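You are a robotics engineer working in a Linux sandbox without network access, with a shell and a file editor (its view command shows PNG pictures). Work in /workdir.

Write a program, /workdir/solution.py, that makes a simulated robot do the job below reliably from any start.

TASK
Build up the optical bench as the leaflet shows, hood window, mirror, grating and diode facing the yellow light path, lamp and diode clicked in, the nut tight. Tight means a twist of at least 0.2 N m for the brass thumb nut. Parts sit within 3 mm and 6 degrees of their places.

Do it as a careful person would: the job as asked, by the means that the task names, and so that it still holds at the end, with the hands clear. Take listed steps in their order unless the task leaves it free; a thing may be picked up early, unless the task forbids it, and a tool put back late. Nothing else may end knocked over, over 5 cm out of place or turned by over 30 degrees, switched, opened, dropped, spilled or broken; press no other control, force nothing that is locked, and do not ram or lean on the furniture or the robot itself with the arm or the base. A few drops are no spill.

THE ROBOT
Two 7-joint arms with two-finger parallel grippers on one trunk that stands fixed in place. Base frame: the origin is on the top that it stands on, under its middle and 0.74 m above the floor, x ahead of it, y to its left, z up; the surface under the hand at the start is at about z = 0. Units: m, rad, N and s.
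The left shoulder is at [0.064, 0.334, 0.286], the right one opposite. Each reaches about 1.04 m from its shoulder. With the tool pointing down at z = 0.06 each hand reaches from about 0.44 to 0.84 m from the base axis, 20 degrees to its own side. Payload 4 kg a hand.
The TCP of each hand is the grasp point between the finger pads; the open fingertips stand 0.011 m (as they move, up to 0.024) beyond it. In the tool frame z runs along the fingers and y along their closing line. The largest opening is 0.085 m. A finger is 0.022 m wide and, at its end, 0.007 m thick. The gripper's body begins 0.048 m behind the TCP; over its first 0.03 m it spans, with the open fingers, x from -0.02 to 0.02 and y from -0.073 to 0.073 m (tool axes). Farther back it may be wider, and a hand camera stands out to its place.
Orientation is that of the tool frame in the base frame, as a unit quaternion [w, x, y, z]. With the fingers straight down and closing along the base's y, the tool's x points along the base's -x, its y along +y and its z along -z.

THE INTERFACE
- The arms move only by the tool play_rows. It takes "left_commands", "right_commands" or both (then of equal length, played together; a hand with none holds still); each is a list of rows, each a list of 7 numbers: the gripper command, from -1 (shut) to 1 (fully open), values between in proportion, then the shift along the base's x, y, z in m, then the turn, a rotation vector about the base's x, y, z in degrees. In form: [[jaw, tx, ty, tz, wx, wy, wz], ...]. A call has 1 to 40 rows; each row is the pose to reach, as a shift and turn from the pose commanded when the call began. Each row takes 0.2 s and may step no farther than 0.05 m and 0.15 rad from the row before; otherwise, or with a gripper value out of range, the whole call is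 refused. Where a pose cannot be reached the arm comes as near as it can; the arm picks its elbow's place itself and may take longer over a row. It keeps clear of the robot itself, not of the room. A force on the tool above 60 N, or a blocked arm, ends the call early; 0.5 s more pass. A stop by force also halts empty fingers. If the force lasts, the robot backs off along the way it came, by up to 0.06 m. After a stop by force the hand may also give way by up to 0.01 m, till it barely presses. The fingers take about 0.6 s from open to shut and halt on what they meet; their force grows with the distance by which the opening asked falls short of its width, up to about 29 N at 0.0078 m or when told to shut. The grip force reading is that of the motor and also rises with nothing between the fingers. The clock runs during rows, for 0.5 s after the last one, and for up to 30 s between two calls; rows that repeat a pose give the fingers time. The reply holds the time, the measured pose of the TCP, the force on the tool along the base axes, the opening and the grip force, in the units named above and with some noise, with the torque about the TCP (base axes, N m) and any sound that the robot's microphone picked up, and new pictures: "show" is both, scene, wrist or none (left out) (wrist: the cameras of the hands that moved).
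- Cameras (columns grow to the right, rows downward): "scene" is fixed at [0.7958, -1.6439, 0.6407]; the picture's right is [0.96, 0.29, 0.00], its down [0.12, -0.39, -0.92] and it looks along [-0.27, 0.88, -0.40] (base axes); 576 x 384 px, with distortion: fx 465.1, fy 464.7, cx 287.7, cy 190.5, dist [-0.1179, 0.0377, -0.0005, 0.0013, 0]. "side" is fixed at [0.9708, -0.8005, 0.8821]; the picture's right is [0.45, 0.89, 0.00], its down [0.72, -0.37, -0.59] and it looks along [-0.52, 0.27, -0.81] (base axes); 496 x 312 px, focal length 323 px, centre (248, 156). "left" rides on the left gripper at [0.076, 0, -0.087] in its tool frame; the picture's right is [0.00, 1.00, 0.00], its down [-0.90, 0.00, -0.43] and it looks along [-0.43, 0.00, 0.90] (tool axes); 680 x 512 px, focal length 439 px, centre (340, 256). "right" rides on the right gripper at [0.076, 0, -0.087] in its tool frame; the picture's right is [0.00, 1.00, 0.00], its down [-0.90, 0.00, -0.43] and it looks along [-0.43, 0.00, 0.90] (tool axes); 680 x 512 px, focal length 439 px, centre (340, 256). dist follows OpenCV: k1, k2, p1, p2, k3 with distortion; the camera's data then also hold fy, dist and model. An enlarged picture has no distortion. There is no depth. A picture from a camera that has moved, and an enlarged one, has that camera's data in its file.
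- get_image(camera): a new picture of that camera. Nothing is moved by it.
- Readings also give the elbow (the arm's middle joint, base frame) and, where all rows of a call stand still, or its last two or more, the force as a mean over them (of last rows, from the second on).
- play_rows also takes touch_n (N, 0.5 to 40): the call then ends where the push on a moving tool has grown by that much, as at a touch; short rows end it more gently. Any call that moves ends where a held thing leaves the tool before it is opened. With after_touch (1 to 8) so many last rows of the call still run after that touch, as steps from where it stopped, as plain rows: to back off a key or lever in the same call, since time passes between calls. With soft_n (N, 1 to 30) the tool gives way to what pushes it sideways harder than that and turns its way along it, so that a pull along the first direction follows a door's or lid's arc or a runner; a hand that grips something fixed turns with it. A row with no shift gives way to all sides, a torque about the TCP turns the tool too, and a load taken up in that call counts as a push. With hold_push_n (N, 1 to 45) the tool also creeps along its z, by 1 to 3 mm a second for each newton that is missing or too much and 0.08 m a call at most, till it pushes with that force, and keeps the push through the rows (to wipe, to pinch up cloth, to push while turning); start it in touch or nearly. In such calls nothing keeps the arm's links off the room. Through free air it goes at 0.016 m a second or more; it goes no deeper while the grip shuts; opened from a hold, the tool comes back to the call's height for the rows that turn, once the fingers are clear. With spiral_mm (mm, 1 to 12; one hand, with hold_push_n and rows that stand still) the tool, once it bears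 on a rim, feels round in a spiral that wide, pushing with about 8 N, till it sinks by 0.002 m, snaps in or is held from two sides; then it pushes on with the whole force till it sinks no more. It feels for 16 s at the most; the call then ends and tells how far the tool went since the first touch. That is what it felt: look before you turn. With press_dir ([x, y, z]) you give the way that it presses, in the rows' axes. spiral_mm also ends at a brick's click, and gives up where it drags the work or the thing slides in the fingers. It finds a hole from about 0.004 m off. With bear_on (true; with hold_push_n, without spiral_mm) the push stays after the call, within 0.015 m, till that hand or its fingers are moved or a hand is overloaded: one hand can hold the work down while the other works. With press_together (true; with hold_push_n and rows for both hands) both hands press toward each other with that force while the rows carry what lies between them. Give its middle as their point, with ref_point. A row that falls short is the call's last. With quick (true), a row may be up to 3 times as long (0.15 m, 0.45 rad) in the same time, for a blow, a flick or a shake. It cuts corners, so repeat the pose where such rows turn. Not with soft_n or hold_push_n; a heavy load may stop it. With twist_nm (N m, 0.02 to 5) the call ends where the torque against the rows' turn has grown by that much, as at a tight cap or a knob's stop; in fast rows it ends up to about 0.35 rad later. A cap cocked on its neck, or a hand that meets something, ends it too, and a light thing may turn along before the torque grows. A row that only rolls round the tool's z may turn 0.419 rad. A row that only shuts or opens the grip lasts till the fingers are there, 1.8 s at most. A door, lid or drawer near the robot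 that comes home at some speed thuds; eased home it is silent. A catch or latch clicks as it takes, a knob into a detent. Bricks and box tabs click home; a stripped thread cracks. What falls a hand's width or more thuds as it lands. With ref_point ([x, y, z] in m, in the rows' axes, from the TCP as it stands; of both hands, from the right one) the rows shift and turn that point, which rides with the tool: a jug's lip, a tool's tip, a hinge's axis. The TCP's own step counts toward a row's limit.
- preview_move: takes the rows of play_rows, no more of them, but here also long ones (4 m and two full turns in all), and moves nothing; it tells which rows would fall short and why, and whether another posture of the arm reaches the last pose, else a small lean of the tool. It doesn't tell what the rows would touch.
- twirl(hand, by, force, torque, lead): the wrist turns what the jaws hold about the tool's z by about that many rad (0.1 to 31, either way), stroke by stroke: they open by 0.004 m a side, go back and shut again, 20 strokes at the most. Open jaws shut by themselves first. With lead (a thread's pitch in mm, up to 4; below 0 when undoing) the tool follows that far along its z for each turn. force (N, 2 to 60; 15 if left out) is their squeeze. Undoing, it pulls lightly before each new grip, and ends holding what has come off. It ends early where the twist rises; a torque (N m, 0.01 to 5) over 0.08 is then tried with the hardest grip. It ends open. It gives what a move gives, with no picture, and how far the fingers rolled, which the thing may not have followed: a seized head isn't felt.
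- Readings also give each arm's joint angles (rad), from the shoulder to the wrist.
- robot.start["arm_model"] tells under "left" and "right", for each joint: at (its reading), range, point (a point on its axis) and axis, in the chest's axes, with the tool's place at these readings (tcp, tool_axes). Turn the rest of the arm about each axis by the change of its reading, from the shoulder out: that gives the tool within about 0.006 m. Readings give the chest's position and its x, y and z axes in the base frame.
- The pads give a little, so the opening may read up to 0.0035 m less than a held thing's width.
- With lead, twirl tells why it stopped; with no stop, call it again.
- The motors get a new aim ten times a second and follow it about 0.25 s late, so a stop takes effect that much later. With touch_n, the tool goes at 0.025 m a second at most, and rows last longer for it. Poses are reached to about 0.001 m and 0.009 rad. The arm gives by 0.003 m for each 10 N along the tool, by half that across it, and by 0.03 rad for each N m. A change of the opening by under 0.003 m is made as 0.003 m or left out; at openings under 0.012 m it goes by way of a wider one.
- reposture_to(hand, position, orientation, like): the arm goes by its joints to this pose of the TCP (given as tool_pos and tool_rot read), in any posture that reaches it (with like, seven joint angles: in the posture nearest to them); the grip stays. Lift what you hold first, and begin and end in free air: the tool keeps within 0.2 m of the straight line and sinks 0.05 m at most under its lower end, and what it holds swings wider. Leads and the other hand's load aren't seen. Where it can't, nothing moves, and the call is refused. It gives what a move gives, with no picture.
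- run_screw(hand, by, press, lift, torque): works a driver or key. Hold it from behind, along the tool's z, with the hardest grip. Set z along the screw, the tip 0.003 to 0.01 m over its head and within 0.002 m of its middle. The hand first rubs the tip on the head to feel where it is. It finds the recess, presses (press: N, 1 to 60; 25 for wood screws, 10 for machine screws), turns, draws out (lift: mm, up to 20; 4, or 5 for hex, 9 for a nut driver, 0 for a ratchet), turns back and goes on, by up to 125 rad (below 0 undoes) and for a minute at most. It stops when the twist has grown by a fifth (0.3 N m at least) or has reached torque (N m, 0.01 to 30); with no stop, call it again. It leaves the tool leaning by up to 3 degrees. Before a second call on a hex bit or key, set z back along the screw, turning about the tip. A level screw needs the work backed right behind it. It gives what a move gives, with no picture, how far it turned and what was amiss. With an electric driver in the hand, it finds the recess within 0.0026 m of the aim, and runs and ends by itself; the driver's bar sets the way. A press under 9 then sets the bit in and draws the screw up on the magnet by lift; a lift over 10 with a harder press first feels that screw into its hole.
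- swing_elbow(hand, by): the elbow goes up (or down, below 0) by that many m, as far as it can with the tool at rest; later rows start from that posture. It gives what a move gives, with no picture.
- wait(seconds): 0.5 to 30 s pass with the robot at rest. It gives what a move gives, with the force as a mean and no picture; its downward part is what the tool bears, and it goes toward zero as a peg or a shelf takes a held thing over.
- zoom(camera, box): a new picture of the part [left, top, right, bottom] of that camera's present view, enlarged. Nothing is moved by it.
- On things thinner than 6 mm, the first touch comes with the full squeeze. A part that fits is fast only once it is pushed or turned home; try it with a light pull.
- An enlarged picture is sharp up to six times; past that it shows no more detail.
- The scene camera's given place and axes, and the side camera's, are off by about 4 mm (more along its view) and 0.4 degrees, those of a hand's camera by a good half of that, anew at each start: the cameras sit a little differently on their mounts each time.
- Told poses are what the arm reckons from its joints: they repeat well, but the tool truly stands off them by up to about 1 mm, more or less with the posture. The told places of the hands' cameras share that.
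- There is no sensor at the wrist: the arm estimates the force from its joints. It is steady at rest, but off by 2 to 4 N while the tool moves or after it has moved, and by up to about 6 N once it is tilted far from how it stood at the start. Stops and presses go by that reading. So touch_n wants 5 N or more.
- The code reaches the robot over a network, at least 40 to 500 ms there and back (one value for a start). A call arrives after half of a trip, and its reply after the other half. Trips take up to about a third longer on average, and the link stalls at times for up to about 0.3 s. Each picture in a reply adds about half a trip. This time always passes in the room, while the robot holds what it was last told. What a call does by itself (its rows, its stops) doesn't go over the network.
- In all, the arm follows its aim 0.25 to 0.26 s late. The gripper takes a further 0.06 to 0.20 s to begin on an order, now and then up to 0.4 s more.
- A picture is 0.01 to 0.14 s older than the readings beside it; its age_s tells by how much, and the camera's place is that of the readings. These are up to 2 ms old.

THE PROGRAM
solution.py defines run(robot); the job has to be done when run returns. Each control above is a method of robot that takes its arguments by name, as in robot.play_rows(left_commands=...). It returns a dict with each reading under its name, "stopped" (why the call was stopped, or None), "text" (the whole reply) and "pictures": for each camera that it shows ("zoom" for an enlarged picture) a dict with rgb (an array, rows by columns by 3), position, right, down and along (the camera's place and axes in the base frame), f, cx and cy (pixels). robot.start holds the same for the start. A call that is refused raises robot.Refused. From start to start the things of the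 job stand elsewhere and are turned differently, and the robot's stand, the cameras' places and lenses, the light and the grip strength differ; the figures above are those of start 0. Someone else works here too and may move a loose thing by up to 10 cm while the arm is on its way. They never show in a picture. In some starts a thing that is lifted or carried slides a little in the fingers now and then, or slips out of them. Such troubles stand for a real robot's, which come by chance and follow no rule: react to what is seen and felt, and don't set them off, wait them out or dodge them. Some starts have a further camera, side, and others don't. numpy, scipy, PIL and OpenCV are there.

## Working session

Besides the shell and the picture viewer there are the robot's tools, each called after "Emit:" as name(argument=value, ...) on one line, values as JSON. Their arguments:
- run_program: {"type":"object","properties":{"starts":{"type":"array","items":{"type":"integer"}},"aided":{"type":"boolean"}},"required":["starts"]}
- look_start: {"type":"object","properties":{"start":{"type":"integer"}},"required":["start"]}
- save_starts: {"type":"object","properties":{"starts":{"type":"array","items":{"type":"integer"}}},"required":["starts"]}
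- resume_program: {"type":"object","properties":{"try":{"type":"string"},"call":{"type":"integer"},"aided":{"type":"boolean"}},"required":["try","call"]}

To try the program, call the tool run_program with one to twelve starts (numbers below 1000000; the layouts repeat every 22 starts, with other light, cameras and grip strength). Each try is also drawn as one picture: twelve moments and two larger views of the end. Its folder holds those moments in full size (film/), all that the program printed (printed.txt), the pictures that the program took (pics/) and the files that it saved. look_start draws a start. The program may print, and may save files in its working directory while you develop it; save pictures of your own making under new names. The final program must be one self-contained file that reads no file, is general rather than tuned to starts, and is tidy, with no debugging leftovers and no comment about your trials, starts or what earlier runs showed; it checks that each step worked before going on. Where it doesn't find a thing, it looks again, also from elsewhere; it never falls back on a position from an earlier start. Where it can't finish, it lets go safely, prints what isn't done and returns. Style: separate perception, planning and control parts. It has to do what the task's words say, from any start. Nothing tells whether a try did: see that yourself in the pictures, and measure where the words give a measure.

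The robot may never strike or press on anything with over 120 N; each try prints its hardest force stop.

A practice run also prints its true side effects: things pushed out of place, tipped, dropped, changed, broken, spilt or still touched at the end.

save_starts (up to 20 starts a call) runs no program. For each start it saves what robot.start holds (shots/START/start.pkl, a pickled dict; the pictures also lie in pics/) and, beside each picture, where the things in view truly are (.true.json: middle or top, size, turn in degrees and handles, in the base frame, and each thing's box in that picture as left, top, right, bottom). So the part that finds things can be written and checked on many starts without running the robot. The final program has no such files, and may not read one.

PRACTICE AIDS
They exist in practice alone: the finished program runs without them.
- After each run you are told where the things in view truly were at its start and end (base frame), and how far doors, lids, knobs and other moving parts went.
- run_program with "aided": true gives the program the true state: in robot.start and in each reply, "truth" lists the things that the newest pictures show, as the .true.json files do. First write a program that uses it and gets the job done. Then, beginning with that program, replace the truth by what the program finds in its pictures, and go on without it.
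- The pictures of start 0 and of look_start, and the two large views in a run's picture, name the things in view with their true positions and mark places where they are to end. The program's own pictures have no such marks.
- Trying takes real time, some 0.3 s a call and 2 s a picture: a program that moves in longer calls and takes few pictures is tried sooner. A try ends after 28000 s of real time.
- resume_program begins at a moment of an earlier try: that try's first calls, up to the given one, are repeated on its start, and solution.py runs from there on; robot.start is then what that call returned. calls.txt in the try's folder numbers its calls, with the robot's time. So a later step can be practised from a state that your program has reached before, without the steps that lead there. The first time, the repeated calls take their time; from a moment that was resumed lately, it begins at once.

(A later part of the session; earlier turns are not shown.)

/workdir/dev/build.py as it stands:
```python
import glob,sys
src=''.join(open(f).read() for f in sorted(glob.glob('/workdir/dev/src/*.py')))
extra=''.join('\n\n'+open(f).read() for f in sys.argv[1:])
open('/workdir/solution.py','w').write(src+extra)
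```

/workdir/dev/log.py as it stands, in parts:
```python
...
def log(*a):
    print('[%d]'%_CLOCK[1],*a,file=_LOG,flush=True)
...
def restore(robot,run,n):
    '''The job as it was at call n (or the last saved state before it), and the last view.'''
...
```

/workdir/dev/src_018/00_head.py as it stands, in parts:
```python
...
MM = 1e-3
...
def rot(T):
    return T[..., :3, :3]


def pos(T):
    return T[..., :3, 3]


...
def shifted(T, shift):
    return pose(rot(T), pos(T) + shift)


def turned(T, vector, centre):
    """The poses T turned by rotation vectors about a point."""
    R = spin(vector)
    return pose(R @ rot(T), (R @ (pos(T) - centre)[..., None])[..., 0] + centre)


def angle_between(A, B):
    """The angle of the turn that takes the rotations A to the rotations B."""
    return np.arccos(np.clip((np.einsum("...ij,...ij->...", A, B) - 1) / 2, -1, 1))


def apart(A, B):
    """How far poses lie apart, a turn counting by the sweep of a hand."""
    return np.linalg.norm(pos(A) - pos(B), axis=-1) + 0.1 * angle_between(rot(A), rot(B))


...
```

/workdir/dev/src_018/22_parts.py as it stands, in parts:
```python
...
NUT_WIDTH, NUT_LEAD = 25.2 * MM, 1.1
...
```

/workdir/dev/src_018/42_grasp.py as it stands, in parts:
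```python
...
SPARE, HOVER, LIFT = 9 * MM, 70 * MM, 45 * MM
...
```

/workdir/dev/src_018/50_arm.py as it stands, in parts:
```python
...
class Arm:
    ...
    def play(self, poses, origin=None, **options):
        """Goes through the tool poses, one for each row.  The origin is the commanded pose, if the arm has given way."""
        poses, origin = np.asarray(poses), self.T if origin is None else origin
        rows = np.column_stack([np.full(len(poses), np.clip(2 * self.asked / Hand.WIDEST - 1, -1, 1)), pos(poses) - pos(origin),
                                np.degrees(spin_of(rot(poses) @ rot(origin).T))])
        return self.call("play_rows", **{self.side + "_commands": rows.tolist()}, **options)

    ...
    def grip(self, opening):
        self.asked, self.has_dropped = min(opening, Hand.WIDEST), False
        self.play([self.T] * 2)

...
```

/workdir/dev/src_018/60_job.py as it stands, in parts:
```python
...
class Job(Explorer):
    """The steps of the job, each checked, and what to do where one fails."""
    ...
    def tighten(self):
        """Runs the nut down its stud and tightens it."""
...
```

```bash
cd /workdir && cat dev/src/50_arm.py dev/src/38_scene.py dev/src/22_parts.py; cat dev/log.py
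```

```text
# ======================================================================================
# Control
# ======================================================================================

SIDES = ("left", "right")


class Trouble(Exception):
    """A step did not work out; the job looks again and retries."""


class Arm:
    """One arm with its gripper and camera."""

    def __init__(self, robot, side):
        self.robot, self.side, self.limb = robot, side, Limb(side)
        self.camera = Camera(robot.start["pictures"][side])
        self.clicks, self.has_dropped = 0, False
        self.note(robot.start)
        self.asked, self.first_view = Hand.WIDEST, self.view(robot.start["pictures"][side])

    def note(self, reply):
        w, *xyz = reply[self.side + "_tool_rot"]
        self.T = pose(Rotation.from_quat([*xyz, w]).as_matrix(), reply[self.side + "_tool_pos"])
        self.q = np.array(reply[self.side + "_joint angles"])
        self.opening, self.force = max(reply[self.side + "_grip_width"], 0.0), np.array(reply[self.side + "_contact_force"])
        self.stopped = reply.get("stopped")
        self.clicks += bool(re.search("heard:.*(snap|click)", reply.get("text") or ""))
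        self.has_dropped |= "left the tool" in (self.stopped or "")

    def call(self, name, **arguments):
        """Calls one of the robot's controls; tells whether it ran to its end."""
        try:
            self.note(getattr(self.robot, name)(**arguments))
        except self.robot.Refused as refusal:
            raise Trouble(f"the robot refused {name}: {refusal}") from None
        return not self.stopped

    def play(self, poses, origin=None, **options):
        """Goes through the tool poses, one for each row.  The origin is the commanded pose, if the arm has given way."""
        poses, origin = np.asarray(poses), self.T if origin is None else origin
        rows = np.column_stack([np.full(len(poses), np.clip(2 * self.asked / Hand.WIDEST - 1, -1, 1)), pos(poses) - pos(origin),
                                np.degrees(spin_of(rot(poses) @ rot(origin).T))])
        return self.call("play_rows", **{self.side + "_commands": rows.tolist()}, **options)

    def move(self, T, step=0.015, **options):
        """Goes straight to a tool pose, in rows of about this length."""
        rows = max(np.linalg.norm(pos(T) - pos(self.T)) / step, angle_between(rot(T), rot(self.T)) / 0.06)
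        rows = int(np.clip(np.ceil(rows), 1, 39))
        return self.play(blend(self.T, T, np.append(np.arange(1, rows + 1) / rows, 1)), **options)

    def rise(self, height):
        if height > self.T[2, 3] + 5 * MM:
            self.move(shifted(self.T, (height - self.T[2, 3]) * Z), 0.02)

    def grip(self, opening):
        self.asked, self.has_dropped = min(opening, Hand.WIDEST), False
        self.play([self.T] * 2)

    def reposture(self, q, enough=0.012):
        """Takes the joints straight to a posture; if the robot won't, the tool takes the same way in rows."""
        T = self.limb.tool(q)
        *xyz, w = Rotation.from_matrix(rot(T)).as_quat().tolist()
        for _ in range(3):
            try:
                self.call("reposture_to", hand=self.side, position=pos(T).tolist(), orientation=[w, *xyz], like=q.tolist())
            except Trouble:
                rows = self.limb.tool(self.limb.between(self.q, q))
                all(self.play(piece) for piece in np.array_split(rows, len(rows) // 40 + 1))
            if self.stopped or apart(self.T, T) < 0.012:
                break
        if self.stopped or apart(self.T, T) > enough:
            raise Trouble(self.stopped or "a move fell short")

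    def press(self, force):
        """Pushes straight down, ever harder up to a force or till there is a click, and eases off; tells whether there was one.

        The commanded pose goes on below the true one, the way that the arm gives.
        """
        start, origin, clicks = self.T, self.T, self.clicks
        for depth in np.arange(3, 19, 2) * MM:
            goal = shifted(start, -depth * (Z + start[2, 2] * rot(start)[:, 2]) / 2)
            origin = goal if self.play([blend(origin, goal, 0.5), goal, goal], origin) else self.T
            if self.stopped or self.clicks > clicks or self.force[2] > force or start[2, 3] - self.T[2, 3] > 6 * MM:
                break
        self.play(blend(origin, shifted(self.T, 0.3 * MM * Z), [0.5, 1, 1]), origin)
        return self.clicks > clicks

    def view(self, picture):
        return self.camera.view(picture, self.T, self.opening, self.limb.links(self.q))

    def look(self, target=None, radius=0.0):
        """A picture from the hand, enlarged to a ball round the target if one is given."""
        camera = self.camera
        reach = np.inf if target is None else radius * camera.f / np.linalg.norm(target - pos(self.T @ camera.mount))
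        if reach > 0.48 * camera.size[1]:
            return self.view(self.robot.get_image(camera=self.side)["pictures"][self.side])
        half = camera.size / camera.size[1] * max(reach, camera.size[1] / 12)
        middle = np.clip(camera.pixels(self.T, target[None])[0][0], half, camera.size - half)
        box = np.concatenate([middle - half, middle + half]).round().astype(int)
        return self.view(self.robot.zoom(camera=self.side, box=box.tolist())["pictures"]["zoom"])


def information(R, shifts, turns):
    """The information matrix of a motion with these spreads along and about the axes R."""
    axes = np.kron(np.eye(2), R)
    return axes @ np.diag(1 / np.array([*shifts, *turns]) ** 2) @ axes.T


def settle_depth(T, expected, place, eye, loose):
    """Moves a pose along the line of sight, of which one view tells little.

    The spot that is expected at a place is taken to be there, or to have moved along the loose ones of the base axes.
    """
    ray, slip = unit(place - eye), carry(T @ inverse(expected), place[None])[0] - place
    weights = ray / (0.5 * MM + 2 * np.linalg.norm(cross(slip, ray)) * loose) ** 2
    return shifted(T, -ray * (weights @ slip) / (weights @ ray + 1 / (4 * MM) ** 2))


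CLOSE = np.array([3, 2, 1.3, 0.8, 0.5, 0.4]) * MM


class Scene:
    """What is known of the things on the table.

    lost:    the places round which parts of unknown pose were last
    unsure:  the parts that lie on their faces, so that it can't be seen which way up they are
    fast:    the parts that have been clicked in or screwed down
    """

    def __init__(self, centre):
        self.bench, self.caddies, self.relief = None, [], Relief(centre)
        self.poses, self.lost, self.unsure, self.fast = {}, {}, set(), set()

    def things(self, but=None):
        """The known things as (shape, pose)."""
        bench = [] if self.bench is None else [(BENCH, self.bench)]
        return bench + self.caddies + [(part.shape, T) for part, T in self.poses.items() if part is not but]

    def middle(self, part):
        return carry(self.poses[part], part.shape.middle[None])[0]

    def is_over_bench(self, place, margin=0.0):
        return (np.abs(carry(inverse(self.bench), place[None])[0, :2]) - margin < (0.115, 0.068)).all()

    def misfit(self, part):
        """The shift of a part's middle from its seat, in the seat's frame, and the angle by which it is turned."""
        T = inverse(self.bench @ part.seat) @ self.poses[part]
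        angle = np.arccos(np.clip(T[2, 2], -1, 1)) if part.is_round else angle_between(rot(T), rot(part.twins)).min()
        return carry(T, part.shape.middle[None])[0] - part.shape.middle, angle

    def is_seated(self, part, degrees=4.5):
        if part not in self.poses:
            return False
        shift, angle = self.misfit(part)
        return np.linalg.norm(shift) < 2.2 * MM and angle < np.radians(degrees)

    def is_started(self, part):
        """Whether a part stands in or on its seat, if not all the way down."""
        if part not in self.poses:
            return False
        shift, angle = self.misfit(part)
        return np.hypot(*shift[:2]) < 4 * MM and abs(shift[2]) < part.entry - 2.5 * MM and angle < np.radians(12)

    def carve(self, views):
        for view in views:
            self.relief.carve(view, self.things())

    def take_stock(self, views, parts, centre, span):
        """Looks for parts in the views, and clears the space that these see through."""
        self.carve(views)
        for part in parts:
            self.find(part, views, centre, span)
        self.carve(views)

    def renew(self, views, parts):
        """Maps the table anew from views of all of it.  Parts that are still where they were need no search."""
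        centre = pos(self.bench) + PLATE * MM * Z
        self.relief, self.caddies = Relief(centre), find_caddies(views, centre)
        for part in list(self.poses):
            if not (self.is_started(part) or self.follow(part, best_views(views, self.middle(part), 0.04))):
                del self.poses[part]
        self.take_stock(views, [part for part in parts if part not in self.poses], centre, 0.52)

    def has_changed(self, views):
        """Whether the views show that the bench or a caddy is no longer where it was."""
        others = [(part.shape, T) for part, T in self.poses.items()]
        supports = (edge_support(shape, T[None], views, 1.2 * MM, others) for shape, T in [(BENCH, self.bench), *self.caddies])
        return any(due > 0.5 and found < 0.2 * due for found, due in supports)

    def find(self, part, views, centre, span):
        """Looks for a part in the views, within a span of the centre and in its seat; tells whether it is found."""
        self.poses.pop(part, None)
        known, best = self.things(), part.enough
        places = likely_places(part.labels, views, centre, span, known)
        places = places[np.argsort(np.arange(len(places)) + 8 * self.relief.under(places, self.relief.bulky))]
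        for k, place in enumerate([carry(self.bench @ part.seat, part.shape.middle[None])[0], *places[:16]]):
            chosen = best_views(views, place, 0.04 if k else 0.09)
            if len(chosen) < 2:
                continue
            T, worth = (search(part, guesses(part, place, chosen, PLATE * MM * self.is_over_bench(place)), chosen, known)
                        if k else self.seat_fits(part, chosen, known, 0.8 * MM))
            credit = worth[0] - overflow(part, T[0], chosen, known) if worth[0] > best else 0
            if credit > best:
                best, self.poses[part] = credit, T[0]
            if best > 1.4 * part.enough and k:
                break
        self.unsure.discard(part)
        if part in self.poses and part in (MIRROR, GRATING) and self.poses[part][2, 0] < -0.7:
            self.unsure.add(part)
        return part in self.poses

    def seat_fits(self, part, views, known, slack):
        """Fits of a part that stands upright in or over its seat, any way round, and their merits, the best first."""
        count = 12 if part is HOOD else 1 + (len(part.twins) == 1)
        seats = self.bench @ part.seat @ pose(about(2, np.arange(count) * 2 * np.pi / count))
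        seats = shifted(seats[:, None], np.outer(np.arange(0, min(part.entry, 0.012), 2 * MM), Z)).reshape(-1, 4, 4)
        prior = seats, information(np.eye(3), (MM, MM, 4 * MM), (1, 1, 0.3))
        T = fit(part.shape, seats, views, CLOSE[1:], known, freedom=UPRIGHT, prior=prior)
        worth = merit(part.shape, T, views, known, slack)
        return T[np.argsort(-worth)], -np.sort(-worth)

    def follow(self, part, views, any_way=False):
        """Fits a part anew in close views, if asked also other ways round; tells whether it is still about where it was."""
        known, rng, expected = self.things(but=part), np.random.default_rng(3), self.poses[part]
        starts = np.concatenate([expected[None], jittered(part.shape, np.tile(expected, (11, 1, 1)), 2 * MM, rng)])
        prior, slacks = (expected, information(np.eye(3), [2.5 * MM] * 3, [0.12] * 3)), (0.8, 0.6, 0.5 + 0.2 * any_way)
        T = fit(part.shape, starts, views, CLOSE[:4], known, prior=prior)
        fits = [(0.03, *refine(part, distinct(part, T, 8, 0.03), views, known, slacks))]
        if any_way:
            fits.append((0, *refine(part, search(part, expected[None], views, known)[0][:3], views, known, slacks)))
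        if len(views) > 1 and np.hypot(*self.misfit(part)[0][:2]) < 0.012:
            fits.append((0.5 if part in self.fast else 0.12, *self.seat_fits(part, views, known, slacks[-1] * MM)))
        _, (T, *_), (worth, *_) = max(fits, key=lambda result: result[0] + result[2][0])
        if worth < (1.1 if len(views) == 1 else 0.8) * part.enough:
            return False
        is_vague = len(views) == 1 and not is_flat(part.shape, T)
        self.poses[part] = settle_depth(T, expected, self.middle(part), pos(views[0].T), X + Y) if is_vague else T
        return True

    def lose(self, part, place):
        """Notes that a part is only known to be somewhere round a place."""
        self.poses.pop(part, None)
        self.lost[part] = np.array([place[0], place[1], 0.015])

    def follow_held(self, part, tool, grip, view):
        """The tool's pose in the frame of the part that it holds; None if the view doesn't show it there."""
        shape, expected, known = part.shape, tool @ inverse(grip), self.things(but=part)
        pivot = pos(tool) + 0.016 * rot(tool)[:, 2]
        moves = grid([0, -0.15, 0.15, -0.35, 0.35], [0, -4 * MM, 4 * MM], [0, -4 * MM, 4 * MM])
        starts = shifted(turned(expected, moves[:, :1] * rot(tool)[:, 1], pivot), moves[:, 1:] @ rot(tool)[:, ::2].T)
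        prior = expected, information(rot(tool), (4 * MM, 0.4 * MM, 4 * MM), (0.03, 0.25, 0.05))
        free = fit(shape, distinct(part, fit(shape, starts, [view], CLOSE[:3], known, 2, prior=prior), 20, 0.03),
                   [view], CLOSE[2:], known, prior=prior)
        T = np.concatenate([fit(shape, starts[:9], [view], CLOSE, known, freedom=np.eye(6)[:, :3], prior=prior), free])
        worth = merit(shape, T, [view], known, 0.5 * MM) * np.where(np.arange(len(T)) < 9, 1.1, 1)
        worth -= 3 * np.linalg.norm(carry(T, shape.corners) - carry(expected, shape.corners), axis=-1).mean(1)
        if worth.max() < 0.5 * part.enough:
            return None
        return inverse(settle_depth(T[worth.argmax()], expected, pivot, pos(view.T), Z)) @ tool

    def follow_bench(self, views):
        """Fits the bench anew in close views; tells whether it is still about where it was."""
        others = [(part.shape, T) for part, T in self.poses.items()]
        prior = self.bench, information(np.eye(3), (3 * MM, 3 * MM, 0.5 * MM), (1, 1, 0.02))
        starts = shifted(self.bench, grid([0, -3 * MM, 3 * MM], [0, -3 * MM, 3 * MM], [0]))
        T = fit(BENCH, starts, views, CLOSE[1:], others, freedom=UPRIGHT, prior=prior)
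        found, due = edge_support(BENCH, T, views, 0.5 * MM, others)
        share = found / (due + 0.02)
        if share.max() > 0.3:
            self.move_bench(T[share.argmax()])
        return share.max() > 0.3

    def find_bench_again(self, views):
        """Looks for the bench in views of the whole table; tells whether it is found."""
        close = best_views(views, pos(self.bench), 0.1)
        if close and self.follow_bench(close):
            return True
        share, bench = max(map(find_bench, views), key=lambda found: found[0], default=(0, None))
        if share > 0.2:
            self.move_bench(fit(BENCH, bench[None], views, CLOSE, freedom=FLAT)[0])
        return share > 0.2

    def move_bench(self, T):
        for part in self.poses:
            if self.is_over_bench(self.middle(part)):
                self.poses[part] = T @ inverse(self.bench) @ self.poses[part]
        self.bench = T

    def gaps(self, centres, radii, but=None, table=True, doubt=0.0):
        """How far balls stand off the table and off all that stands on it.  The relief may be too large by the doubt."""
        shape, centres = centres.shape[:-1], centres.reshape(-1, 3)
        radii = np.broadcast_to(radii, shape).ravel()
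        gaps = np.minimum(centres[:, 2] if table else 1.0, self.relief.under(centres, self.relief.walls))
        near = np.flatnonzero(centres[:, 2] < Relief.TOP + 0.1)
        gaps[near] = np.minimum(gaps[near], self.relief.field.at(centres[near]) + doubt)
        low = np.flatnonzero(centres[:, 2] - radii < 0.12)
        for thing, T in self.things(but):
            offsets = centres[low] - carry(T, thing.middle[None])
            near = low[dot(offsets, offsets) < (thing.reach + radii[low] + 0.03) ** 2]
            gaps[near] = np.minimum(gaps[near], thing.field.at((centres[near] - pos(T)) @ rot(T)))
        return (gaps - radii).reshape(shape)


class Part:
    """A part of the job.

    labels:  the labels of the pixels that give it away
    enough:  the merit from which a fit of its shape counts
    seat:    its pose in the bench's frame
    entry:   how far above the seat it first meets the bench or another part, in mm
    twins:   how many turns about its z leave it the same
    axes:    the lines along which the fingers may close on it
    downs:   the directions in its frame that point down where it stands steadily on the table
    step:    how far apart the grasps that are tried on it lie, in mm
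    """

    def __init__(self, name, shape, labels, enough, seat, entry, twins=1, axes=(X, Y, Z), downs=(-Z, X, -X, Y, -Y), step=3):
        self.name, self.shape, self.labels, self.enough = name, shape, labels, enough
        self.seat, self.entry, self.holds = seat, entry * MM, [(shape, axis, step) for axis in axes]
        self.twins = pose(about(2, np.arange(twins) * 2 * np.pi / twins))
        self.is_round = twins > 2
        turns = [rot(frame(axis=-unit(down))).T for down in downs]
        self.rests = np.array([pose(R, -(R @ shape.middle) * (1, 1, 0) - (shape.corners @ R[2]).min() * Z) for R in turns])


def pocket_seat(name):
    x, y, yaw = POCKETS[name][:3]
    return frame(x, y, PLATE, yaw=yaw)


FAN = heading(np.radians(np.arange(0, 180, 15)))
METAL = ("grey", "dark", "copper", "floor")
# In the order of the leaflet's steps.
PARTS = LAMP, HOOD, LENS, SLIT, MIRROR, GRATING, DIODE, CELL, NUT = (
    Part("lamp", lamp_shape(), METAL, 0.24, frame(*SOCKET, PLATE + 0.6), 10, 24, [Y], [(1, 0, 0.07)], 1.5),
    Part("hood", hood_shape(), METAL, 0.35, frame(*SOCKET, PLATE), 56, 1, FAN,
         [-Z, (0.52, 0.85, -0.07), (0.52, -0.85, -0.07)], 4),
    Part("lens", lens_shape(), ("red",), 0.5, pocket_seat("lens"), 8, 2),
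    Part("slit", slit_shape(), ("brass",), 0.45, pocket_seat("slit"), 8, 2),
    Part("mirror", mirror_shape(), ("blue",), 0.5, pocket_seat("mirror"), 8),
    Part("grating", grating_shape(), ("green",), 0.55, pocket_seat("grating"), 8),
    Part("diode", diode_shape(), ("green",), 0.55, pocket_seat("diode"), 8, 1, [X, Y], [-Z, (-1, 0, 0.11), Y, -Y], 2),
    Part("cell", cell_shape(), METAL, 0.38, pocket_seat("cell"), 47, downs=[-Z, X, -X, -Y]),
    Part("nut", nut_shape(), ("brass",), 0.42, frame(*STUD, 49), 13, 24, [Y, Z], [-Z, X], 1.5))
NUT_WIDTH, NUT_LEAD = 25.2 * MM, 1.1
DIODE.holds += [(add_eye(Shape(2, 1)).done(), axis, 1) for axis in FAN[:, [2, 0, 1]]]
# ---- development only: records replies and logs what the job does
import pickle,time,os,traceback,resource
np.set_printoptions(precision=2,suppress=True,linewidth=200)
_LOG=None; _CLOCK=[0,0]
def log(*a):
    print('[%d]'%_CLOCK[1],*a,file=_LOG,flush=True)
def _pack(r):
    r=dict(r)
    if r.get('pictures'): r['pictures']={k:{**p,'rgb':cv2.imencode('.png',np.ascontiguousarray(p['rgb']),[cv2.IMWRITE_PNG_COMPRESSION,1])[1]} for k,p in r['pictures'].items()}
    return r
def _unpack(r):
    if r.get('pictures'): r['pictures']={k:{**p,'rgb':cv2.imdecode(p['rgb'],1)} for k,p in r['pictures'].items()}
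    return r
def _records(path):
    with open(path,'rb') as f:
        while True:
            try: yield pickle.load(f)
            except EOFError: return
class Ended(BaseException): pass
class Recorder:
    def __init__(self,robot):
        self.robot,self.n,self.Refused,self.start,self.out=robot,0,robot.Refused,robot.start,open('record.pkl','wb')
        pickle.dump(('start',{},_pack(self.start)),self.out)
    def __getattr__(self,name):
        def call(**kw):
            self.n+=1
            try: r=getattr(self.robot,name)(**kw)
            except self.Refused as e: r=str(e)
            pickle.dump((name,kw,r if isinstance(r,str) else _pack(r)),self.out); self.out.flush()
            if isinstance(r,str): log('REFUSED',name,r); raise self.Refused(r)
            _CLOCK[:]=r.get('clock',_CLOCK[0]),self.n
            return r
        return call
def _wrap(cls,name,after=None,before=None):
    f=getattr(cls,name)
    def g(self,*a,**k):
        if before: before(self,*a,**k)
        t=time.process_time(); r=f(self,*a,**k)
        if after: after(self,r,time.process_time()-t,*a,**k)
        return r
    g.__wrapped__=getattr(f,'__wrapped__',f); setattr(cls,name,g)
mm=lambda v:np.round(np.asarray(v)*1e3,1)
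def _delta(part,A,B):
    return '%s %.1fdeg'%(mm(carry(B,part.shape.middle[None])[0]-carry(A,part.shape.middle[None])[0]),np.degrees(np.arccos(min(1,A[:3,2]@B[:3,2])) if part.is_round else angle_between(rot(A),rot(B))))
_M=[0]; _merit=merit
def merit(*a,**k):
    r=_merit(*a,**k); _M[0]=r.max(); return r
_es=edge_support
def edge_support(shape,*a,**k):
    f,d=_es(shape,*a,**k)
    if shape is BENCH: _M[0]=(f/(d+.02)).max()
    return f,d
_old={}
def _move(self,r,t,T,step=0,**o):
    if o or not r: log('  move',' '.join('%s=%s'%(k[:5],v) for k,v in o.items()),'off',mm(pos(self.T)-pos(T)),'F',self.force,'w%.1f'%(self.opening*1e3),(self.stopped or '').split('): ')[-1][:30])
_wrap(Arm,'move',_move)
def _note(self,r,t,reply):
    self.text=reply.get('text') or ''; _PR.append(self.force[2]); del _PR[:-12]
    extra=[l for l in self.text.split('\n') if l.strip() and not any(l.startswith(k) for k in ('left_','right_','chest','clock'))]
    if extra and _CLOCK[1] and any(w in self.text.lower() for w in ('sound','hear','click','thud','rolled','turned','short','left the','spiral')): log('  TEXT',' | '.join(extra)[:400])
_wrap(Arm,'note',_note)
_wrap(Arm,'grip',lambda s,r,t,o:log('  grip %.1f -> %.1f'%(o*1e3,s.opening*1e3),'F',s.force))
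_PR=[]
_wrap(Arm,'press',lambda s,r,t,f:log('  press',r,'went',mm(pos(s.T)-pos(_old['P'])),'F',[float(x) for x in _PR]),lambda s,f:(_old.update(P=s.T),_PR.clear()))
_wrap(Scene,'find',lambda s,r,t,part,*a:log('find',part.name,r and (mm(s.middle(part)),s.poses[part][2,:3]),'%.1fs'%t))
_wrap(Scene,'follow',lambda s,r,t,part,v,any_way=False:log(' review' if any_way else ' follow',part.name,r,'m%.2f'%_merit(part.shape,s.poses[part][None],v,s.things(part),.5*MM)[0] if v else '',_delta(part,_old['T'],s.poses[part]),'low %.1f'%(1e3*lowest(part.shape,s.poses[part])),_misfit(s,part)),lambda s,part,*a,**k:_old.update(T=s.poses[part]))
def _misfit(s,part):
    d,a=s.misfit(part); return 'misfit %s %.1f'%(mm(d),np.degrees(a)) if np.linalg.norm(d)<.02 else ''
for _n in ('resurvey','search','inspect','tighten','push_home','make_room','audit','advance','wind','free_hand'): _wrap(Job,_n,None,lambda s,*a,_n=_n,**k:log('==',_n,*[x.name for x in a if isinstance(x,Part)],'t%.0f'%_CLOCK[0]))
_wrap(Planner,'arrival',lambda s,r,t,*a:r is None and log('  no arrival'))
_wrap(Scene,'has_changed',lambda s,r,t,*a:r and log('  CHANGED'))
def _held(s,r,t,part,tool,grip,view):
    log(' held',part.name,'m%.2f'%_M[0],'NONE' if r is None else '%s rot %s'%(mm(carry(inverse(r),part.shape.middle[None])[0]-carry(inverse(grip),part.shape.middle[None])[0]),np.degrees(spin_of(rot(r).T@rot(grip))).round(1)))
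_wrap(Scene,'follow_held',_held)
_wrap(Scene,'follow_bench',lambda s,r,t,*a:log(' bench',r,'s%.2f'%_M[0],mm(pos(s.bench)-pos(_old['B'])),'%.2fdeg'%np.degrees(spin_of(rot(s.bench)@rot(_old['B']).T)[2]),'z%.1f'%(s.bench[2,3]*1e3)),lambda s,*a:_old.update(B=s.bench))
_wrap(Planner,'choose_grasp',lambda s,r,t,part,*a:log('grasp',part.name,r and 'w%.0f sp%.0f cost %.1f tilt %.0f/%.0f%s'%(r.width*1e3,r.spare*1e3,r.cost,np.degrees(tilt_of(r.tool)),np.degrees(tilt_of(inverse(s.scene.poses[part])@r.tool)),' PINCH'*r.is_pinch),'%.1fs'%t))
_wrap(Planner,'choose_place',lambda s,r,t,part,grip,*a:log('place',part.name,r and ('seat' if r[1] else 'rest %s at %s'%(r[0][2,:3],mm(pos(r[0]))),'tilt %.0f'%np.degrees(tilt_of(r[0]@grip))),'%.1fs'%t))
_wrap(Planner,'route',lambda s,r,t,*a:r is None and log('  no route'))
_wrap(Job,'go',lambda s,r,t,goal,*a:log('  go q',s.arm.q,'room %.2f off %.1f t%.0f'%(s.arm.limb.room(s.arm.q),apart(s.arm.T,goal)*1e3,_CLOCK[0])))
def _overlay(name,view,things,others=()):
    im=cv2.resize(view.rgb,None,fx=1.5,fy=1.5,interpolation=cv2.INTER_CUBIC)
    for shape,T in things:
        t=Trace(shape,T[None],view,.5*MM,others)
        for p,s in zip((t.uv+.5)*1.5-.5,t.support): cv2.circle(im,(int(p[0]*4),int(p[1]*4)),7,(0,255,0) if s>.3 else (255,160,0) if s>.12 else (255,0,0),-1,cv2.LINE_AA,2)
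    os.makedirs('dbg',exist_ok=True); cv2.imwrite('dbg/%03d_%s.jpg'%(_CLOCK[1],name),im[...,::-1])
VIEWS={}
_wrap(Scene,'follow',lambda s,r,t,part,views,any_way=False:[_overlay(('review%d'%k if any_way else 'follow_'+part.name),v,[(part.shape,s.poses[part])],s.things(part)) for k,v in enumerate(views[:3 if any_way else 1])])
_wrap(Scene,'follow_held',lambda s,r,t,part,tool,grip,view:_overlay('held',view,[(part.shape,tool@inverse(grip if r is None else r))]))
_JOB=[]
_wrap(Job,'__init__',lambda s,r,t,*a:_JOB.append(s))
def _dump(*a,**k):
    job=_JOB[-1]; sc=job.scene
    if sc is None or sc.bench is None: return
    names=lambda v:{p.name for p in v}; rel=sc.relief; os.makedirs('state',exist_ok=True)
    pickle.dump(dict(side=job.arm.side,camera=dict(vars(job.arm.camera)),asked=job.arm.asked,idle=job.idle_balls,held=job.held and job.held.name,grip=job.grip,width=job.width,
        sets={k:names(v) for k,v in vars(job).items() if isinstance(v,set)},unsure=names(sc.unsure),fast=names(sc.fast),lost={p.name:v for p,v in sc.lost.items()},failures=job.failures,bench=sc.bench,caddies=[(CADDIES.index(a),T) for a,T in sc.caddies],poses={p.name:T for p,T in sc.poses.items()},
        centre=rel.origin+(rel.SPAN,rel.SPAN,0),solid=np.packbits(rel.solid),on_table=rel.on_table,on_floor=rel.on_floor),open('state/%03d.pkl'%_CLOCK[1],'wb'))
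_wrap(Arm,'look',_dump); _wrap(Job,'advance',None,_dump)
def restore(robot,run,n):
    '''The job as it was at call n (or the last saved state before it), and the last view.'''
    recs=_records(f'/workdir/runs/{run}/record.pkl'); first=_unpack(next(recs)[2]); view=None
    class R: start=first
    job=Job(R); k=max(k for k in (int(f[:-4]) for f in os.listdir(f'/workdir/runs/{run}/state')) if k<=n)
    d=pickle.load(open(f'/workdir/runs/{run}/state/{k:03d}.pkl','rb')); by={p.name:p for p in PARTS}
    job.arm=arm=[a for a in job.arms if a.side==d['side']][0]; vars(arm.camera).update(d['camera']); arm.asked=d['asked']; job.idle_balls=d['idle']
    job.held,job.grip,job.width=by.get(d['held']),d['grip'],d['width']
    job.done={by[x] for x in d['sets']['done']}
    job.start_scene(d['centre']); sc=job.scene; sc.fast={by[x] for x in d.get('fast',d['sets'].get('fast'))}; sc.unsure={by[x] for x in d['unsure']}; sc.bench=d['bench']; sc.caddies=[(CADDIES[a],T) for a,T in d['caddies']]; sc.poses={by[x]:T for x,T in d['poses'].items()}
    sc.lost={by[x]:v for x,v in d.get('lost',{}).items()}; job.failures=d.get('failures',[])
    rel=sc.relief; rel.solid=np.unpackbits(d['solid'])[:rel.solid.size].reshape(rel.solid.shape)>0; rel.on_table,rel.on_floor=d['on_table'],d['on_floor']
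    for i,(name,kw,r) in enumerate(recs,1):
        if i>n: break
        if isinstance(r,str): continue
        if name in('zoom','get_image'):
            if i==k: view=arm.view(list(_unpack(r)['pictures'].values())[0])
        elif arm.side+'_tool_pos' in r: Arm.note.__wrapped__(arm,r)
    for a in job.arms: a.robot=robot
    _CLOCK[:]=0,n
    return job,view
_att=Job.attempt
def _attempt(self,step,*a):
    def traced(*a):
        try: step(*a)
        except Trouble: raise
        except Exception: log('BUG',traceback.format_exc()); raise
    return _att(self,traced,*a)
Job.attempt=_attempt
_pl=Arm.play
def _play(self,poses,origin=None,**o):
    r=_pl(self,poses,origin,**o)
    if 'twist_nm' in o: log('  stroke','left %.2f'%angle_between(rot(self.T),rot(poses[-1])),'F',self.force,'w%.1f'%(self.opening*1e3),re.findall(self.side+'_ft_torque: (.*)',self.text),(self.stopped or '')[:70])
    return r
Arm.play=_play
_print=print
def print(*a,**k):
    if 'file' not in k and _LOG: log('PRINT',*a)
    _print(*a,**k)
def run(robot):
    global _LOG
    _LOG=open('log.txt','w'); t=time.time()
    try: main(Recorder(robot))
    except Exception: log(traceback.format_exc()); _print(traceback.format_exc()[-600:])
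    _print('sim %.0fs real %.0fs cpu %.0fs %dMB'%(_CLOCK[0],time.time()-t,time.process_time(),resource.getrusage(0).ru_maxrss/1024))
def main(robot): Job(robot).run()
```

```bash
cd /workdir && ls runs | tail -12; grep -n "stroke\|== wind\|== tighten\|review nut\|follow nut" runs/018_start59/log.txt | cut -c1-220
```

```text
017_start38
017_start46
017_start47
017_start51
018_start31
018_start33
018_start34
018_start36
018_start39
018_start40
018_start41
018_start59
337:[404]  follow nut True m0.95 [-0.2  0.1  0.1] 4.7deg low -0.1 
353:[420]  follow nut True m0.96 [-0.2  0.1  0.1] 0.3deg low 55.5 misfit [-0.5  0.1  5.9] 0.5
355:[420] == tighten t962
358:[422]  follow nut True m1.26 [-0.1 -0.6  0. ] 1.4deg low 55.2 misfit [0.1 0.  5.9] 0.9
361:[425] == wind t973
363:[427]   stroke left 0.00 F [-0.9 -1.1  4.4] w25.6 ['[-0.1, -0.01, 0.13]'] 
366:[431]   stroke left 0.00 F [-2.  -1.5  1.1] w25.6 ['[-0.18, -0.02, 0.15]'] 
369:[435]   stroke left 0.01 F [ 1.  -2.1  1.3] w25.6 ['[-0.42, 0.01, 0.2]'] 
372:[439]   stroke left 0.01 F [ 2.2 -2.7  1.8] w25.6 ['[-0.24, 0.03, 0.3]'] 
375:[443]   stroke left 1.03 F [0.4 0.1 1.3] w26.0 ['[-0.21, -0.01, 0.2]'] stopped in row 7 (right hand): the torque grew by the amount asked; th
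378:[447]   stroke left 0.00 F [0.  1.2 4.2] w26.0 ['[-0.22, 0.02, -0.01]'] 
381:[451]   stroke left 1.24 F [0.5 0.1 0.8] w26.0 ['[-0.16, 0.04, 0.2]'] stopped in row 5 (right hand): the torque grew by the amount asked; th
384:[455]   stroke left 0.69 F [0.1 0.3 1.2] w25.6 ['[-0.31, 0.15, 0.24]'] stopped in row 10 (right hand): the torque grew by the amount asked; t
387:[459]   stroke left 0.01 F [-0.1 -0.6  1.5] w25.3 ['[-0.14, 0.13, 0.17]'] 
390:[463]   stroke left 0.01 F [ 1.5 -1.6  5.3] w25.3 ['[-0.18, -0.18, 0.05]'] 
393:[467]   stroke left 0.01 F [ 0.1 -2.4  2.2] w25.3 ['[-0.17, 0.35, 0.27]'] 
396:[471]   stroke left 0.00 F [-1.6 -2.4  1.7] w25.3 ['[-0.28, 0.04, 0.13]'] 
399:[475]   stroke left 0.00 F [-1.7 -2.7  1.2] w25.3 ['[-0.31, -0.05, 0.22]'] 
402:[479]   stroke left 1.04 F [1.1 1.5 1.6] w25.3 ['[-0.39, -0.02, 0.15]'] stopped in row 7 (right hand): the torque grew by the amount asked; th
405:[483]   stroke left 0.00 F [ 0.7 -0.5  5.4] w25.3 ['[-0.13, 0.08, 0.07]'] 
408:[487]   stroke left 0.01 F [ 1.2 -1.1  2.2] w25.3 ['[-0.2, 0.21, 0.29]'] 
411:[491]   stroke left 1.17 F [0.5 0.3 1. ] w25.3 ['[-0.3, 0.06, 0.3]'] stopped in row 6 (right hand): the torque grew by the amount asked; th
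414:[495]   stroke left 0.00 F [ 0.9 -0.4  1.7] w25.3 ['[-0.23, 0.36, 0.26]'] 
417:[499]   stroke left 1.35 F [ 0.3 -0.9  0.1] w25.3 ['[-0.02, -0.05, -0.04]'] stopped in row 3 (right hand): the torque grew by the amount asked; th
420:[503]   stroke left 1.01 F [-0.7  0.8  1.4] w26.0 ['[-0.29, 0.03, 0.14]'] stopped in row 7 (right hand): the torque grew by the amount asked; th
423:[507]   stroke left 0.00 F [ 1.5 -1.9  2.9] w26.0 ['[-0.39, -0.02, 0.2]'] 
426:[511]   stroke left 0.47 F [ 0.6 -0.3  2.7] w26.0 ['[-0.44, -0.09, 0.03]'] stopped in row 12 (right hand): the torque grew by the amount asked; t
429:[515]   stroke left 0.00 F [ 0.1 -0.2  0.1] w25.6 ['[-0.12, 0.0, 0.07]'] 
432:[519]   stroke left 0.01 F [-0.5  0.   2. ] w25.3 ['[-0.35, 0.12, 0.19]'] 
435:[523]   stroke left 0.01 F [ 2.1 -2.2  1.6] w25.3 ['[-0.37, 0.12, 0.35]'] 
438:[527]   stroke left 0.00 F [-4.7  0.9  0.2] w25.3 ['[0.04, 0.09, 0.21]'] 
441:[531]   stroke left 0.37 F [ 2.2 -0.5  2. ] w25.3 ['[-0.22, 0.1, 0.23]'] stopped in row 13 (right hand): the torque grew by the amount asked; t
444:[535]   stroke left 1.06 F [ 0.9 -0.7  0. ] w26.0 ['[-0.13, 0.18, 0.17]'] stopped in row 6 (right hand): the torque grew by the amount asked; th
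447:[539]   stroke left 0.00 F [-0.1 -0.4  1. ] w26.0 ['[-0.14, 0.1, 0.22]'] 
450:[543]   stroke left 0.00 F [-1.1 -0.2  2.3] w25.6 ['[-0.29, 0.12, 0.1]'] 
453:[547]   stroke left 1.27 F [-0.1 -0.5  0.4] w25.3 ['[-0.22, -0.08, 0.02]'] stopped in row 4 (right hand): the torque grew by the amount asked; th
456:[551]   stroke left 1.25 F [1.7 0.  1.9] w25.3 ['[-0.44, 0.05, 0.27]'] stopped in row 5 (right hand): the torque grew by the amount asked; th
459:[555]   stroke left 1.57 F [-1.6 -0.4  0.2] w26.0 ['[-0.2, -0.35, -0.1]'] stopped in row 2 (right hand): the torque grew by the amount asked; th
465:[565]  review nut True m1.17 [-0.  -0.  -5.9] 0.9deg low 49.3 misfit [0.1 0.  0. ] 0.0
```

```bash
cd /workdir && ls runs/018_start59/ runs/018_start59/state | tail -30; sed -n '455,480p' runs/018_start59/log.txt | cut -c1-200; sed -n '545,570p' runs/018_start59/calls.txt | cut -c1-160; ls dev; grep -h "rolled" runs/018_start3*/log.txt | cut -c1-300 | head -20
```

```text
332.pkl
335.pkl
337.pkl
339.pkl
342.pkl
348.pkl
351.pkl
355.pkl
360.pkl
366.pkl
370.pkl
372.pkl
382.pkl
386.pkl
392.pkl
394.pkl
396.pkl
401.pkl
404.pkl
410.pkl
413.pkl
415.pkl
420.pkl
422.pkl
561.pkl
563.pkl
565.pkl
567.pkl
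569.pkl
571.pkl
[550]   grip 0.0 -> 26.0 F [0.4 0.2 1.1]
[551]   stroke left 1.25 F [1.7 0.  1.9] w25.3 ['[-0.44, 0.05, 0.27]'] stopped in row 5 (right hand): the torque grew by the amount asked; th
[552]   grip 34.2 -> 34.4 F [ 1.2 -0.1  1.9]
[554]   grip 0.0 -> 26.0 F [ 0.1 -1.5  0.6]
[555]   stroke left 1.57 F [-1.6 -0.4  0.2] w26.0 ['[-0.2, -0.35, -0.1]'] stopped in row 2 (right hand): the torque grew by the amount asked; th
[556]   grip 34.2 -> 34.0 F [-0.9 -0.6 -0.2]
[557]   grip 34.0 -> 34.0 F [-0.8 -0.7  0. ]
[558] == inspect nut t1291
[559]   grip 85.2 -> 85.1 F [-0.6  0.2  0. ]
[565]  bench True s0.74 [-0.7  0.2 -0.2] 0.09deg z0.3
[565]  review nut True m1.17 [-0.  -0.  -5.9] 0.9deg low 49.3 misfit [0.1 0.  0. ] 0.0
[565] == audit t1300
[571]  bench True s0.70 [ 0.2 -0.4 -0.1] -0.07deg z0.1
[571]  follow hood True m0.82 [-0.1 -0.3  0.5] 0.0deg low 14.9 misfit [-0.6 -0.6 -0.2] 0.8
[571]  follow lens True m0.93 [-0.2 -0.3  0. ] 179.4deg low 15.2 misfit [-0.3  0.1  0. ] 0.4
[571]  follow slit True m0.87 [-0.1  0.2 -0.3] 0.2deg low 14.8 misfit [ 0.1  0.  -0.4] 0.3
[571]  follow mirror True m0.90 [-0.1  0.2  0.2] 1.9deg low 14.6 misfit [-0.4 -0.6 -0.5] 0.3
[571]  follow grating True m1.14 [ 0.1  0.3 -0.3] 0.9deg low 15.0 misfit [ 0.   0.1 -0.1] 0.3
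[572] PRINT The bench is built up.
545 1274.8 s play_rows
546 1276.0 s play_rows
547 1277.6 s play_rows
548 1279.0 s play_rows
549 1280.6 s play_rows
550 1281.8 s play_rows
551 1283.6 s play_rows
552 1285.0 s play_rows
553 1286.0 s play_rows
554 1287.2 s play_rows
555 1288.2 s play_rows
556 1290.6 s play_rows
557 1292.3 s play_rows
558 1294.2 s reposture_to
559 1294.4 s zoom
560 1296.6 s reposture_to
561 1296.7 s zoom
562 1300.1 s reposture_to
563 1300.2 s zoom
564 1304.3 s reposture_to
565 1304.4 s zoom
566 1307.0 s reposture_to
567 1307.1 s zoom
568 1310.1 s reposture_to
569 1310.2 s zoom
570 1317.7 s play_rows
build.py
cal
data.py
dims.py
fitbench.py
fitdims.py
fitparts.py
init.pkl
initparts.py
lg.sh
lib.py
log.py
mont.py
mounts.pkl
off.py
old_view.py
ortho.py
replay.py
show.py
src
src_016
src_017
src_018
x1.py
x2.py
x3.py
x4.py
x5.py
x6.py
x7.py
xkin.py
xlib.py
[310]   TEXT fingers rolled: 17.977 | strokes: 6
[311]   TEXT fingers rolled: 15.882 | strokes: 6
[312]   TEXT fingers rolled: 4.747 | strokes: 6 | stopped: it turns too hard, or the strokes slip, at about 0.49 N m
[313]   TEXT fingers rolled: 0.017 | strokes: 2 | stopped: the twist at the wrist rose to the torque asked for
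[300]   TEXT fingers rolled: 17.802 | strokes: 6
[301]   TEXT fingers rolled: 15.708 | strokes: 6
[302]   TEXT fingers rolled: 4.974 | strokes: 5 | stopped: it turns too hard, or the strokes slip, at about 0.35 N m
[303]   TEXT fingers rolled: 0.593 | strokes: 1
[304]   TEXT fingers rolled: 0.593 | strokes: 1
[305]   TEXT fingers rolled: 0.332 | strokes: 2 | stopped: the twist at the wrist rose to the torque asked for
[349]   TEXT fingers rolled: 14.835 | strokes: 6
[350]   TEXT fingers rolled: 15.708 | strokes: 6
[351]   TEXT fingers rolled: 7.4 | strokes: 6 | stopped: it turns too hard, or the strokes slip, at about 0.30 N m
[352]   TEXT fingers rolled: 0.593 | strokes: 1
[353]   TEXT fingers rolled: 0.593 | strokes: 1
[354]   TEXT fingers rolled: 0.367 | strokes: 2 | stopped: the twist at the wrist rose to the torque asked for
[315]   TEXT fingers rolled: 15.01 | strokes: 6
[316]   TEXT fingers rolled: 15.708 | strokes: 6
[317]   TEXT fingers rolled: 9.303 | strokes: 6
[318]   TEXT fingers rolled: 0.157 | strokes: 3 | stopped: it turns too hard, or the strokes slip, at about 0.39 N m
```

```bash
cd /workdir && cat > /tmp/exp_wind.py <<'EOF'
def wind_test(self, stroke):
    arm = self.arm
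    sweep, shares = angle_between(*rot(stroke[[0, -1]])), np.linspace(0, 1, 17)[:, None]
    rows = shifted(turned(stroke[0], -sweep * shares * Z, pos(self.scene.bench @ NUT.seat)), -0.5 * MM * shares * Z)
    for twist in [0.25]*6+[0.32]*6+[0.4]*6+[0.5]*4:
        arm.grip(0.0)
        log('twist',twist)
        arm.play(rows[1:], twist_nm=twist)
        arm.grip(NUT_WIDTH + SPARE)
        arm.play([*rows[apart(rows, arm.T).argmin()::-1], rows[0]])
    return True
Job.wind=wind_test
def main(robot):
    job,_=restore(robot,'018_start59',565)
    job.tighten()
EOF
python3 dev/build.py dev/log.py /tmp/exp_wind.py
```

```text
(no output)
```

Emit:
resume_program(try="018_start59", call=565)

```text
start 59: the program ran to its end; ended at 1331 s after 8 calls; force stops 0; side effects: none; picture: runs/019_start59/film.png
truly, at the start (base frame, m): optical bench middle [0.2, -0.391, 0.031], turned -83.0 degrees; red lens holder middle [0.229, -0.237, 0.028], turned 63.0 degrees; brass slit plate middle [0.204, -0.207, 0.028], turned -1.0 degrees; blue mirror holder middle [0.214, -0.591, 0.028], turned 174.0 degrees; green grating holder middle [0.185, -0.776, 0.01], turned -113.0 degrees; flow cell middle [0.212, -0.651, 0.025], turned -96.0 degrees; lamp hood middle [0.162, 0.012, 0.025], turned -77.0 degrees; diode board middle [0.081, -0.717, 0.006], turned 77.0 degrees; deuterium lamp middle [0.299, -0.212, 0.013], turned 155.0 degrees; brass thumb nut middle [0.158, -0.545, 0.011], turned 142.0 degrees; scrap tray middle [0.378, -0.08, 0.011], turned -90.0 degrees; mirror caddy middle [0.178, -0.64, 0.009], turned -96.0 degrees; lamp caddy middle [0.173, -0.161, 0.009], turned -91.0 degrees; pump leaflet middle [0.647, 0.15, 0.133], turned -90.0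 degrees; optics leaflet middle [0.453, -0.392, 0.133], turned -91.0 degrees; manifold lid middle [0.388, -0.71, 0.028], turned 180.0 degrees
truly, at the end (base frame, m): optical bench middle [0.214, -0.403, 0.031], turned -76.0 degrees; red lens holder middle [0.238, -0.368, 0.035], turned -76.0 degrees; brass slit plate middle [0.249, -0.412, 0.035], turned -76.0 degrees; blue mirror holder middle [0.263, -0.47, 0.035], turned 149.0 degrees; green grating holder middle [0.205, -0.485, 0.035], turned 59.0 degrees; flow cell middle [0.183, -0.417, 0.032], turned -76.0 degrees; lamp hood middle [0.225, -0.318, 0.048], turned -76.0 degrees; diode board middle [0.169, -0.348, 0.037], turned -76.0 degrees; deuterium lamp middle [0.225, -0.316, 0.044], turned -4.0 degrees; brass thumb nut middle [0.167, -0.421, 0.061], turned 72.0 degrees; optics leaflet middle [0.453, -0.392, 0.133], turned -91.0 degrees; mirror caddy middle [0.179, -0.64, 0.009], turned -96.0 degrees; lamp caddy middle [0.173, -0.161, 0.009], turned -91.0 degrees; manifold lid middle [0.388, -0.71, 0.028], turned 180.0 degrees; scrap tray middle [0.378, -0.08, 0.011], turned -90.0 degrees
Traceback (most recent call last):
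  File "solution.py", line 2734, in run
    try: main(Recorder(robot))
         ~~~~^^^^^^^^^^^^^^^^^
  File "solution.py", line 2754, in main
    job.tighten()
    ~~~~~~~~~~~^^
  File "solution.py", line 2631, in g
    t=time.process_time(); r=f(self,*a,**k)
                             ~^^^^^^^^^^^^^
  File "solution.py", line 2524, in tighten
    raise Trouble("the fingers did not get round the nut")
<run_path>.Trouble: the fingers did not get round the nut

sim 1331s real 29s cpu 6s 194MB
```

```bash
cd /workdir && cut -c1-200 runs/019_start59/log.txt | head -30
```

```text
[565] == tighten t0
[1]   grip 34.2 -> 34.4 F [-1.  -0.2  1.9]
[2]   go q [-0.64  0.56 -0.56  2.17  0.34  1.19 -0.19] room 0.33 off 1.0 t1322
[3]  bench False s0.16 [0. 0. 0.] 0.00deg z0.5
[5]   move touch=10 off [ 0.4 -0.2  0.6] F [1.3 0.9 3.9] w34.4 
[6]   move touch=8 off [12.4 -0.9 16.6] F [-0.4  0.   1.6] w34.4 the force on the tool changed 
[7]   grip 34.2 -> 34.4 F [-0.6  0.1  1.6]
[8] Traceback (most recent call last):
  File "solution.py", line 2734, in run
    try: main(Recorder(robot))
         ~~~~^^^^^^^^^^^^^^^^^
  File "solution.py", line 2754, in main
    job.tighten()
    ~~~~~~~~~~~^^
  File "solution.py", line 2631, in g
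    t=time.process_time(); r=f(self,*a,**k)
                             ~^^^^^^^^^^^^^
  File "solution.py", line 2524, in tighten
    raise Trouble("the fingers did not get round the nut")
<run_path>.Trouble: the fingers did not get round the nut
```

```bash
cd /workdir && cat > /tmp/exp_wind.py <<'EOF'
def wind_test(self, stroke):
    arm = self.arm
    sweep, shares = angle_between(*rot(stroke[[0, -1]])), np.linspace(0, 1, 17)[:, None]
    rows = shifted(turned(stroke[0], -sweep * shares * Z, pos(self.scene.bench @ NUT.seat)), -0.5 * MM * shares * Z)
    total=0
    for twist in [0.35]*36+[0.25]*5+[0.3]*4+[0.45]*4:
        arm.grip(0.0)
        arm.play(rows[1:], twist_nm=twist)
        total+=angle_between(rot(arm.T),rot(rows[0]))
        log('twist',twist,'total %.1f'%total)
        arm.grip(NUT_WIDTH + SPARE)
        arm.play([*rows[apart(rows, arm.T).argmin()::-1], rows[0]])
    return True
Job.wind=wind_test
def main(robot):
    job,_=restore(robot,'018_start59',420)
    job.tighten()
EOF
python3 dev/build.py dev/log.py /tmp/exp_wind.py
```

```text
(no output)
```

Emit:
resume_program(try="018_start59", call=420)

```text
start 59: the program ran to its end; ended at 1448 s after 210 calls; force stops 0; side effects: none; picture: runs/020_start59/film.png
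truly, at the start (base frame, m): optical bench middle [0.2, -0.391, 0.031], turned -83.0 degrees; red lens holder middle [0.229, -0.237, 0.028], turned 63.0 degrees; brass slit plate middle [0.204, -0.207, 0.028], turned -1.0 degrees; blue mirror holder middle [0.214, -0.591, 0.028], turned 174.0 degrees; green grating holder middle [0.185, -0.776, 0.01], turned -113.0 degrees; flow cell middle [0.212, -0.651, 0.025], turned -96.0 degrees; lamp hood middle [0.162, 0.012, 0.025], turned -77.0 degrees; diode board middle [0.081, -0.717, 0.006], turned 77.0 degrees; deuterium lamp middle [0.299, -0.212, 0.013], turned 155.0 degrees; brass thumb nut middle [0.158, -0.545, 0.011], turned 142.0 degrees; scrap tray middle [0.378, -0.08, 0.011], turned -90.0 degrees; mirror caddy middle [0.178, -0.64, 0.009], turned -96.0 degrees; lamp caddy middle [0.173, -0.161, 0.009], turned -91.0 degrees; pump leaflet middle [0.647, 0.15, 0.133], turned -90.0 degrees; optics leaflet middle [0.453, -0.392, 0.133], turned -91.0 degrees; manifold lid middle [0.388, -0.71, 0.028], turned 180.0 degrees
truly, at the end (base frame, m): optical bench middle [0.199, -0.391, 0.031], turned -83.0 degrees; red lens holder middle [0.227, -0.36, 0.035], turned -83.0 degrees; brass slit plate middle [0.233, -0.405, 0.035], turned -83.0 degrees; blue mirror holder middle [0.239, -0.464, 0.035], turned 142.0 degrees; green grating holder middle [0.179, -0.471, 0.035], turned 52.0 degrees; flow cell middle [0.167, -0.401, 0.032], turned -83.0 degrees; lamp hood middle [0.22, -0.308, 0.048], turned -83.0 degrees; diode board middle [0.161, -0.331, 0.037], turned -83.0 degrees; deuterium lamp middle [0.22, -0.306, 0.044], turned -11.0 degrees; brass thumb nut middle [0.15, -0.403, 0.056], turned 66.0 degrees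; mirror caddy middle [0.179, -0.64, 0.009], turned -96.0 degrees; manifold lid middle [0.388, -0.71, 0.028], turned 180.0 degrees; optics leaflet middle [0.453, -0.392, 0.133], turned -91.0 degrees; lamp caddy middle [0.173, -0.161, 0.009], turned -91.0 degrees; tube rack middle [0.303, -0.9, 0.038], turned -90.0 degrees
sim 1448s real 986s cpu 9s 278MB
```

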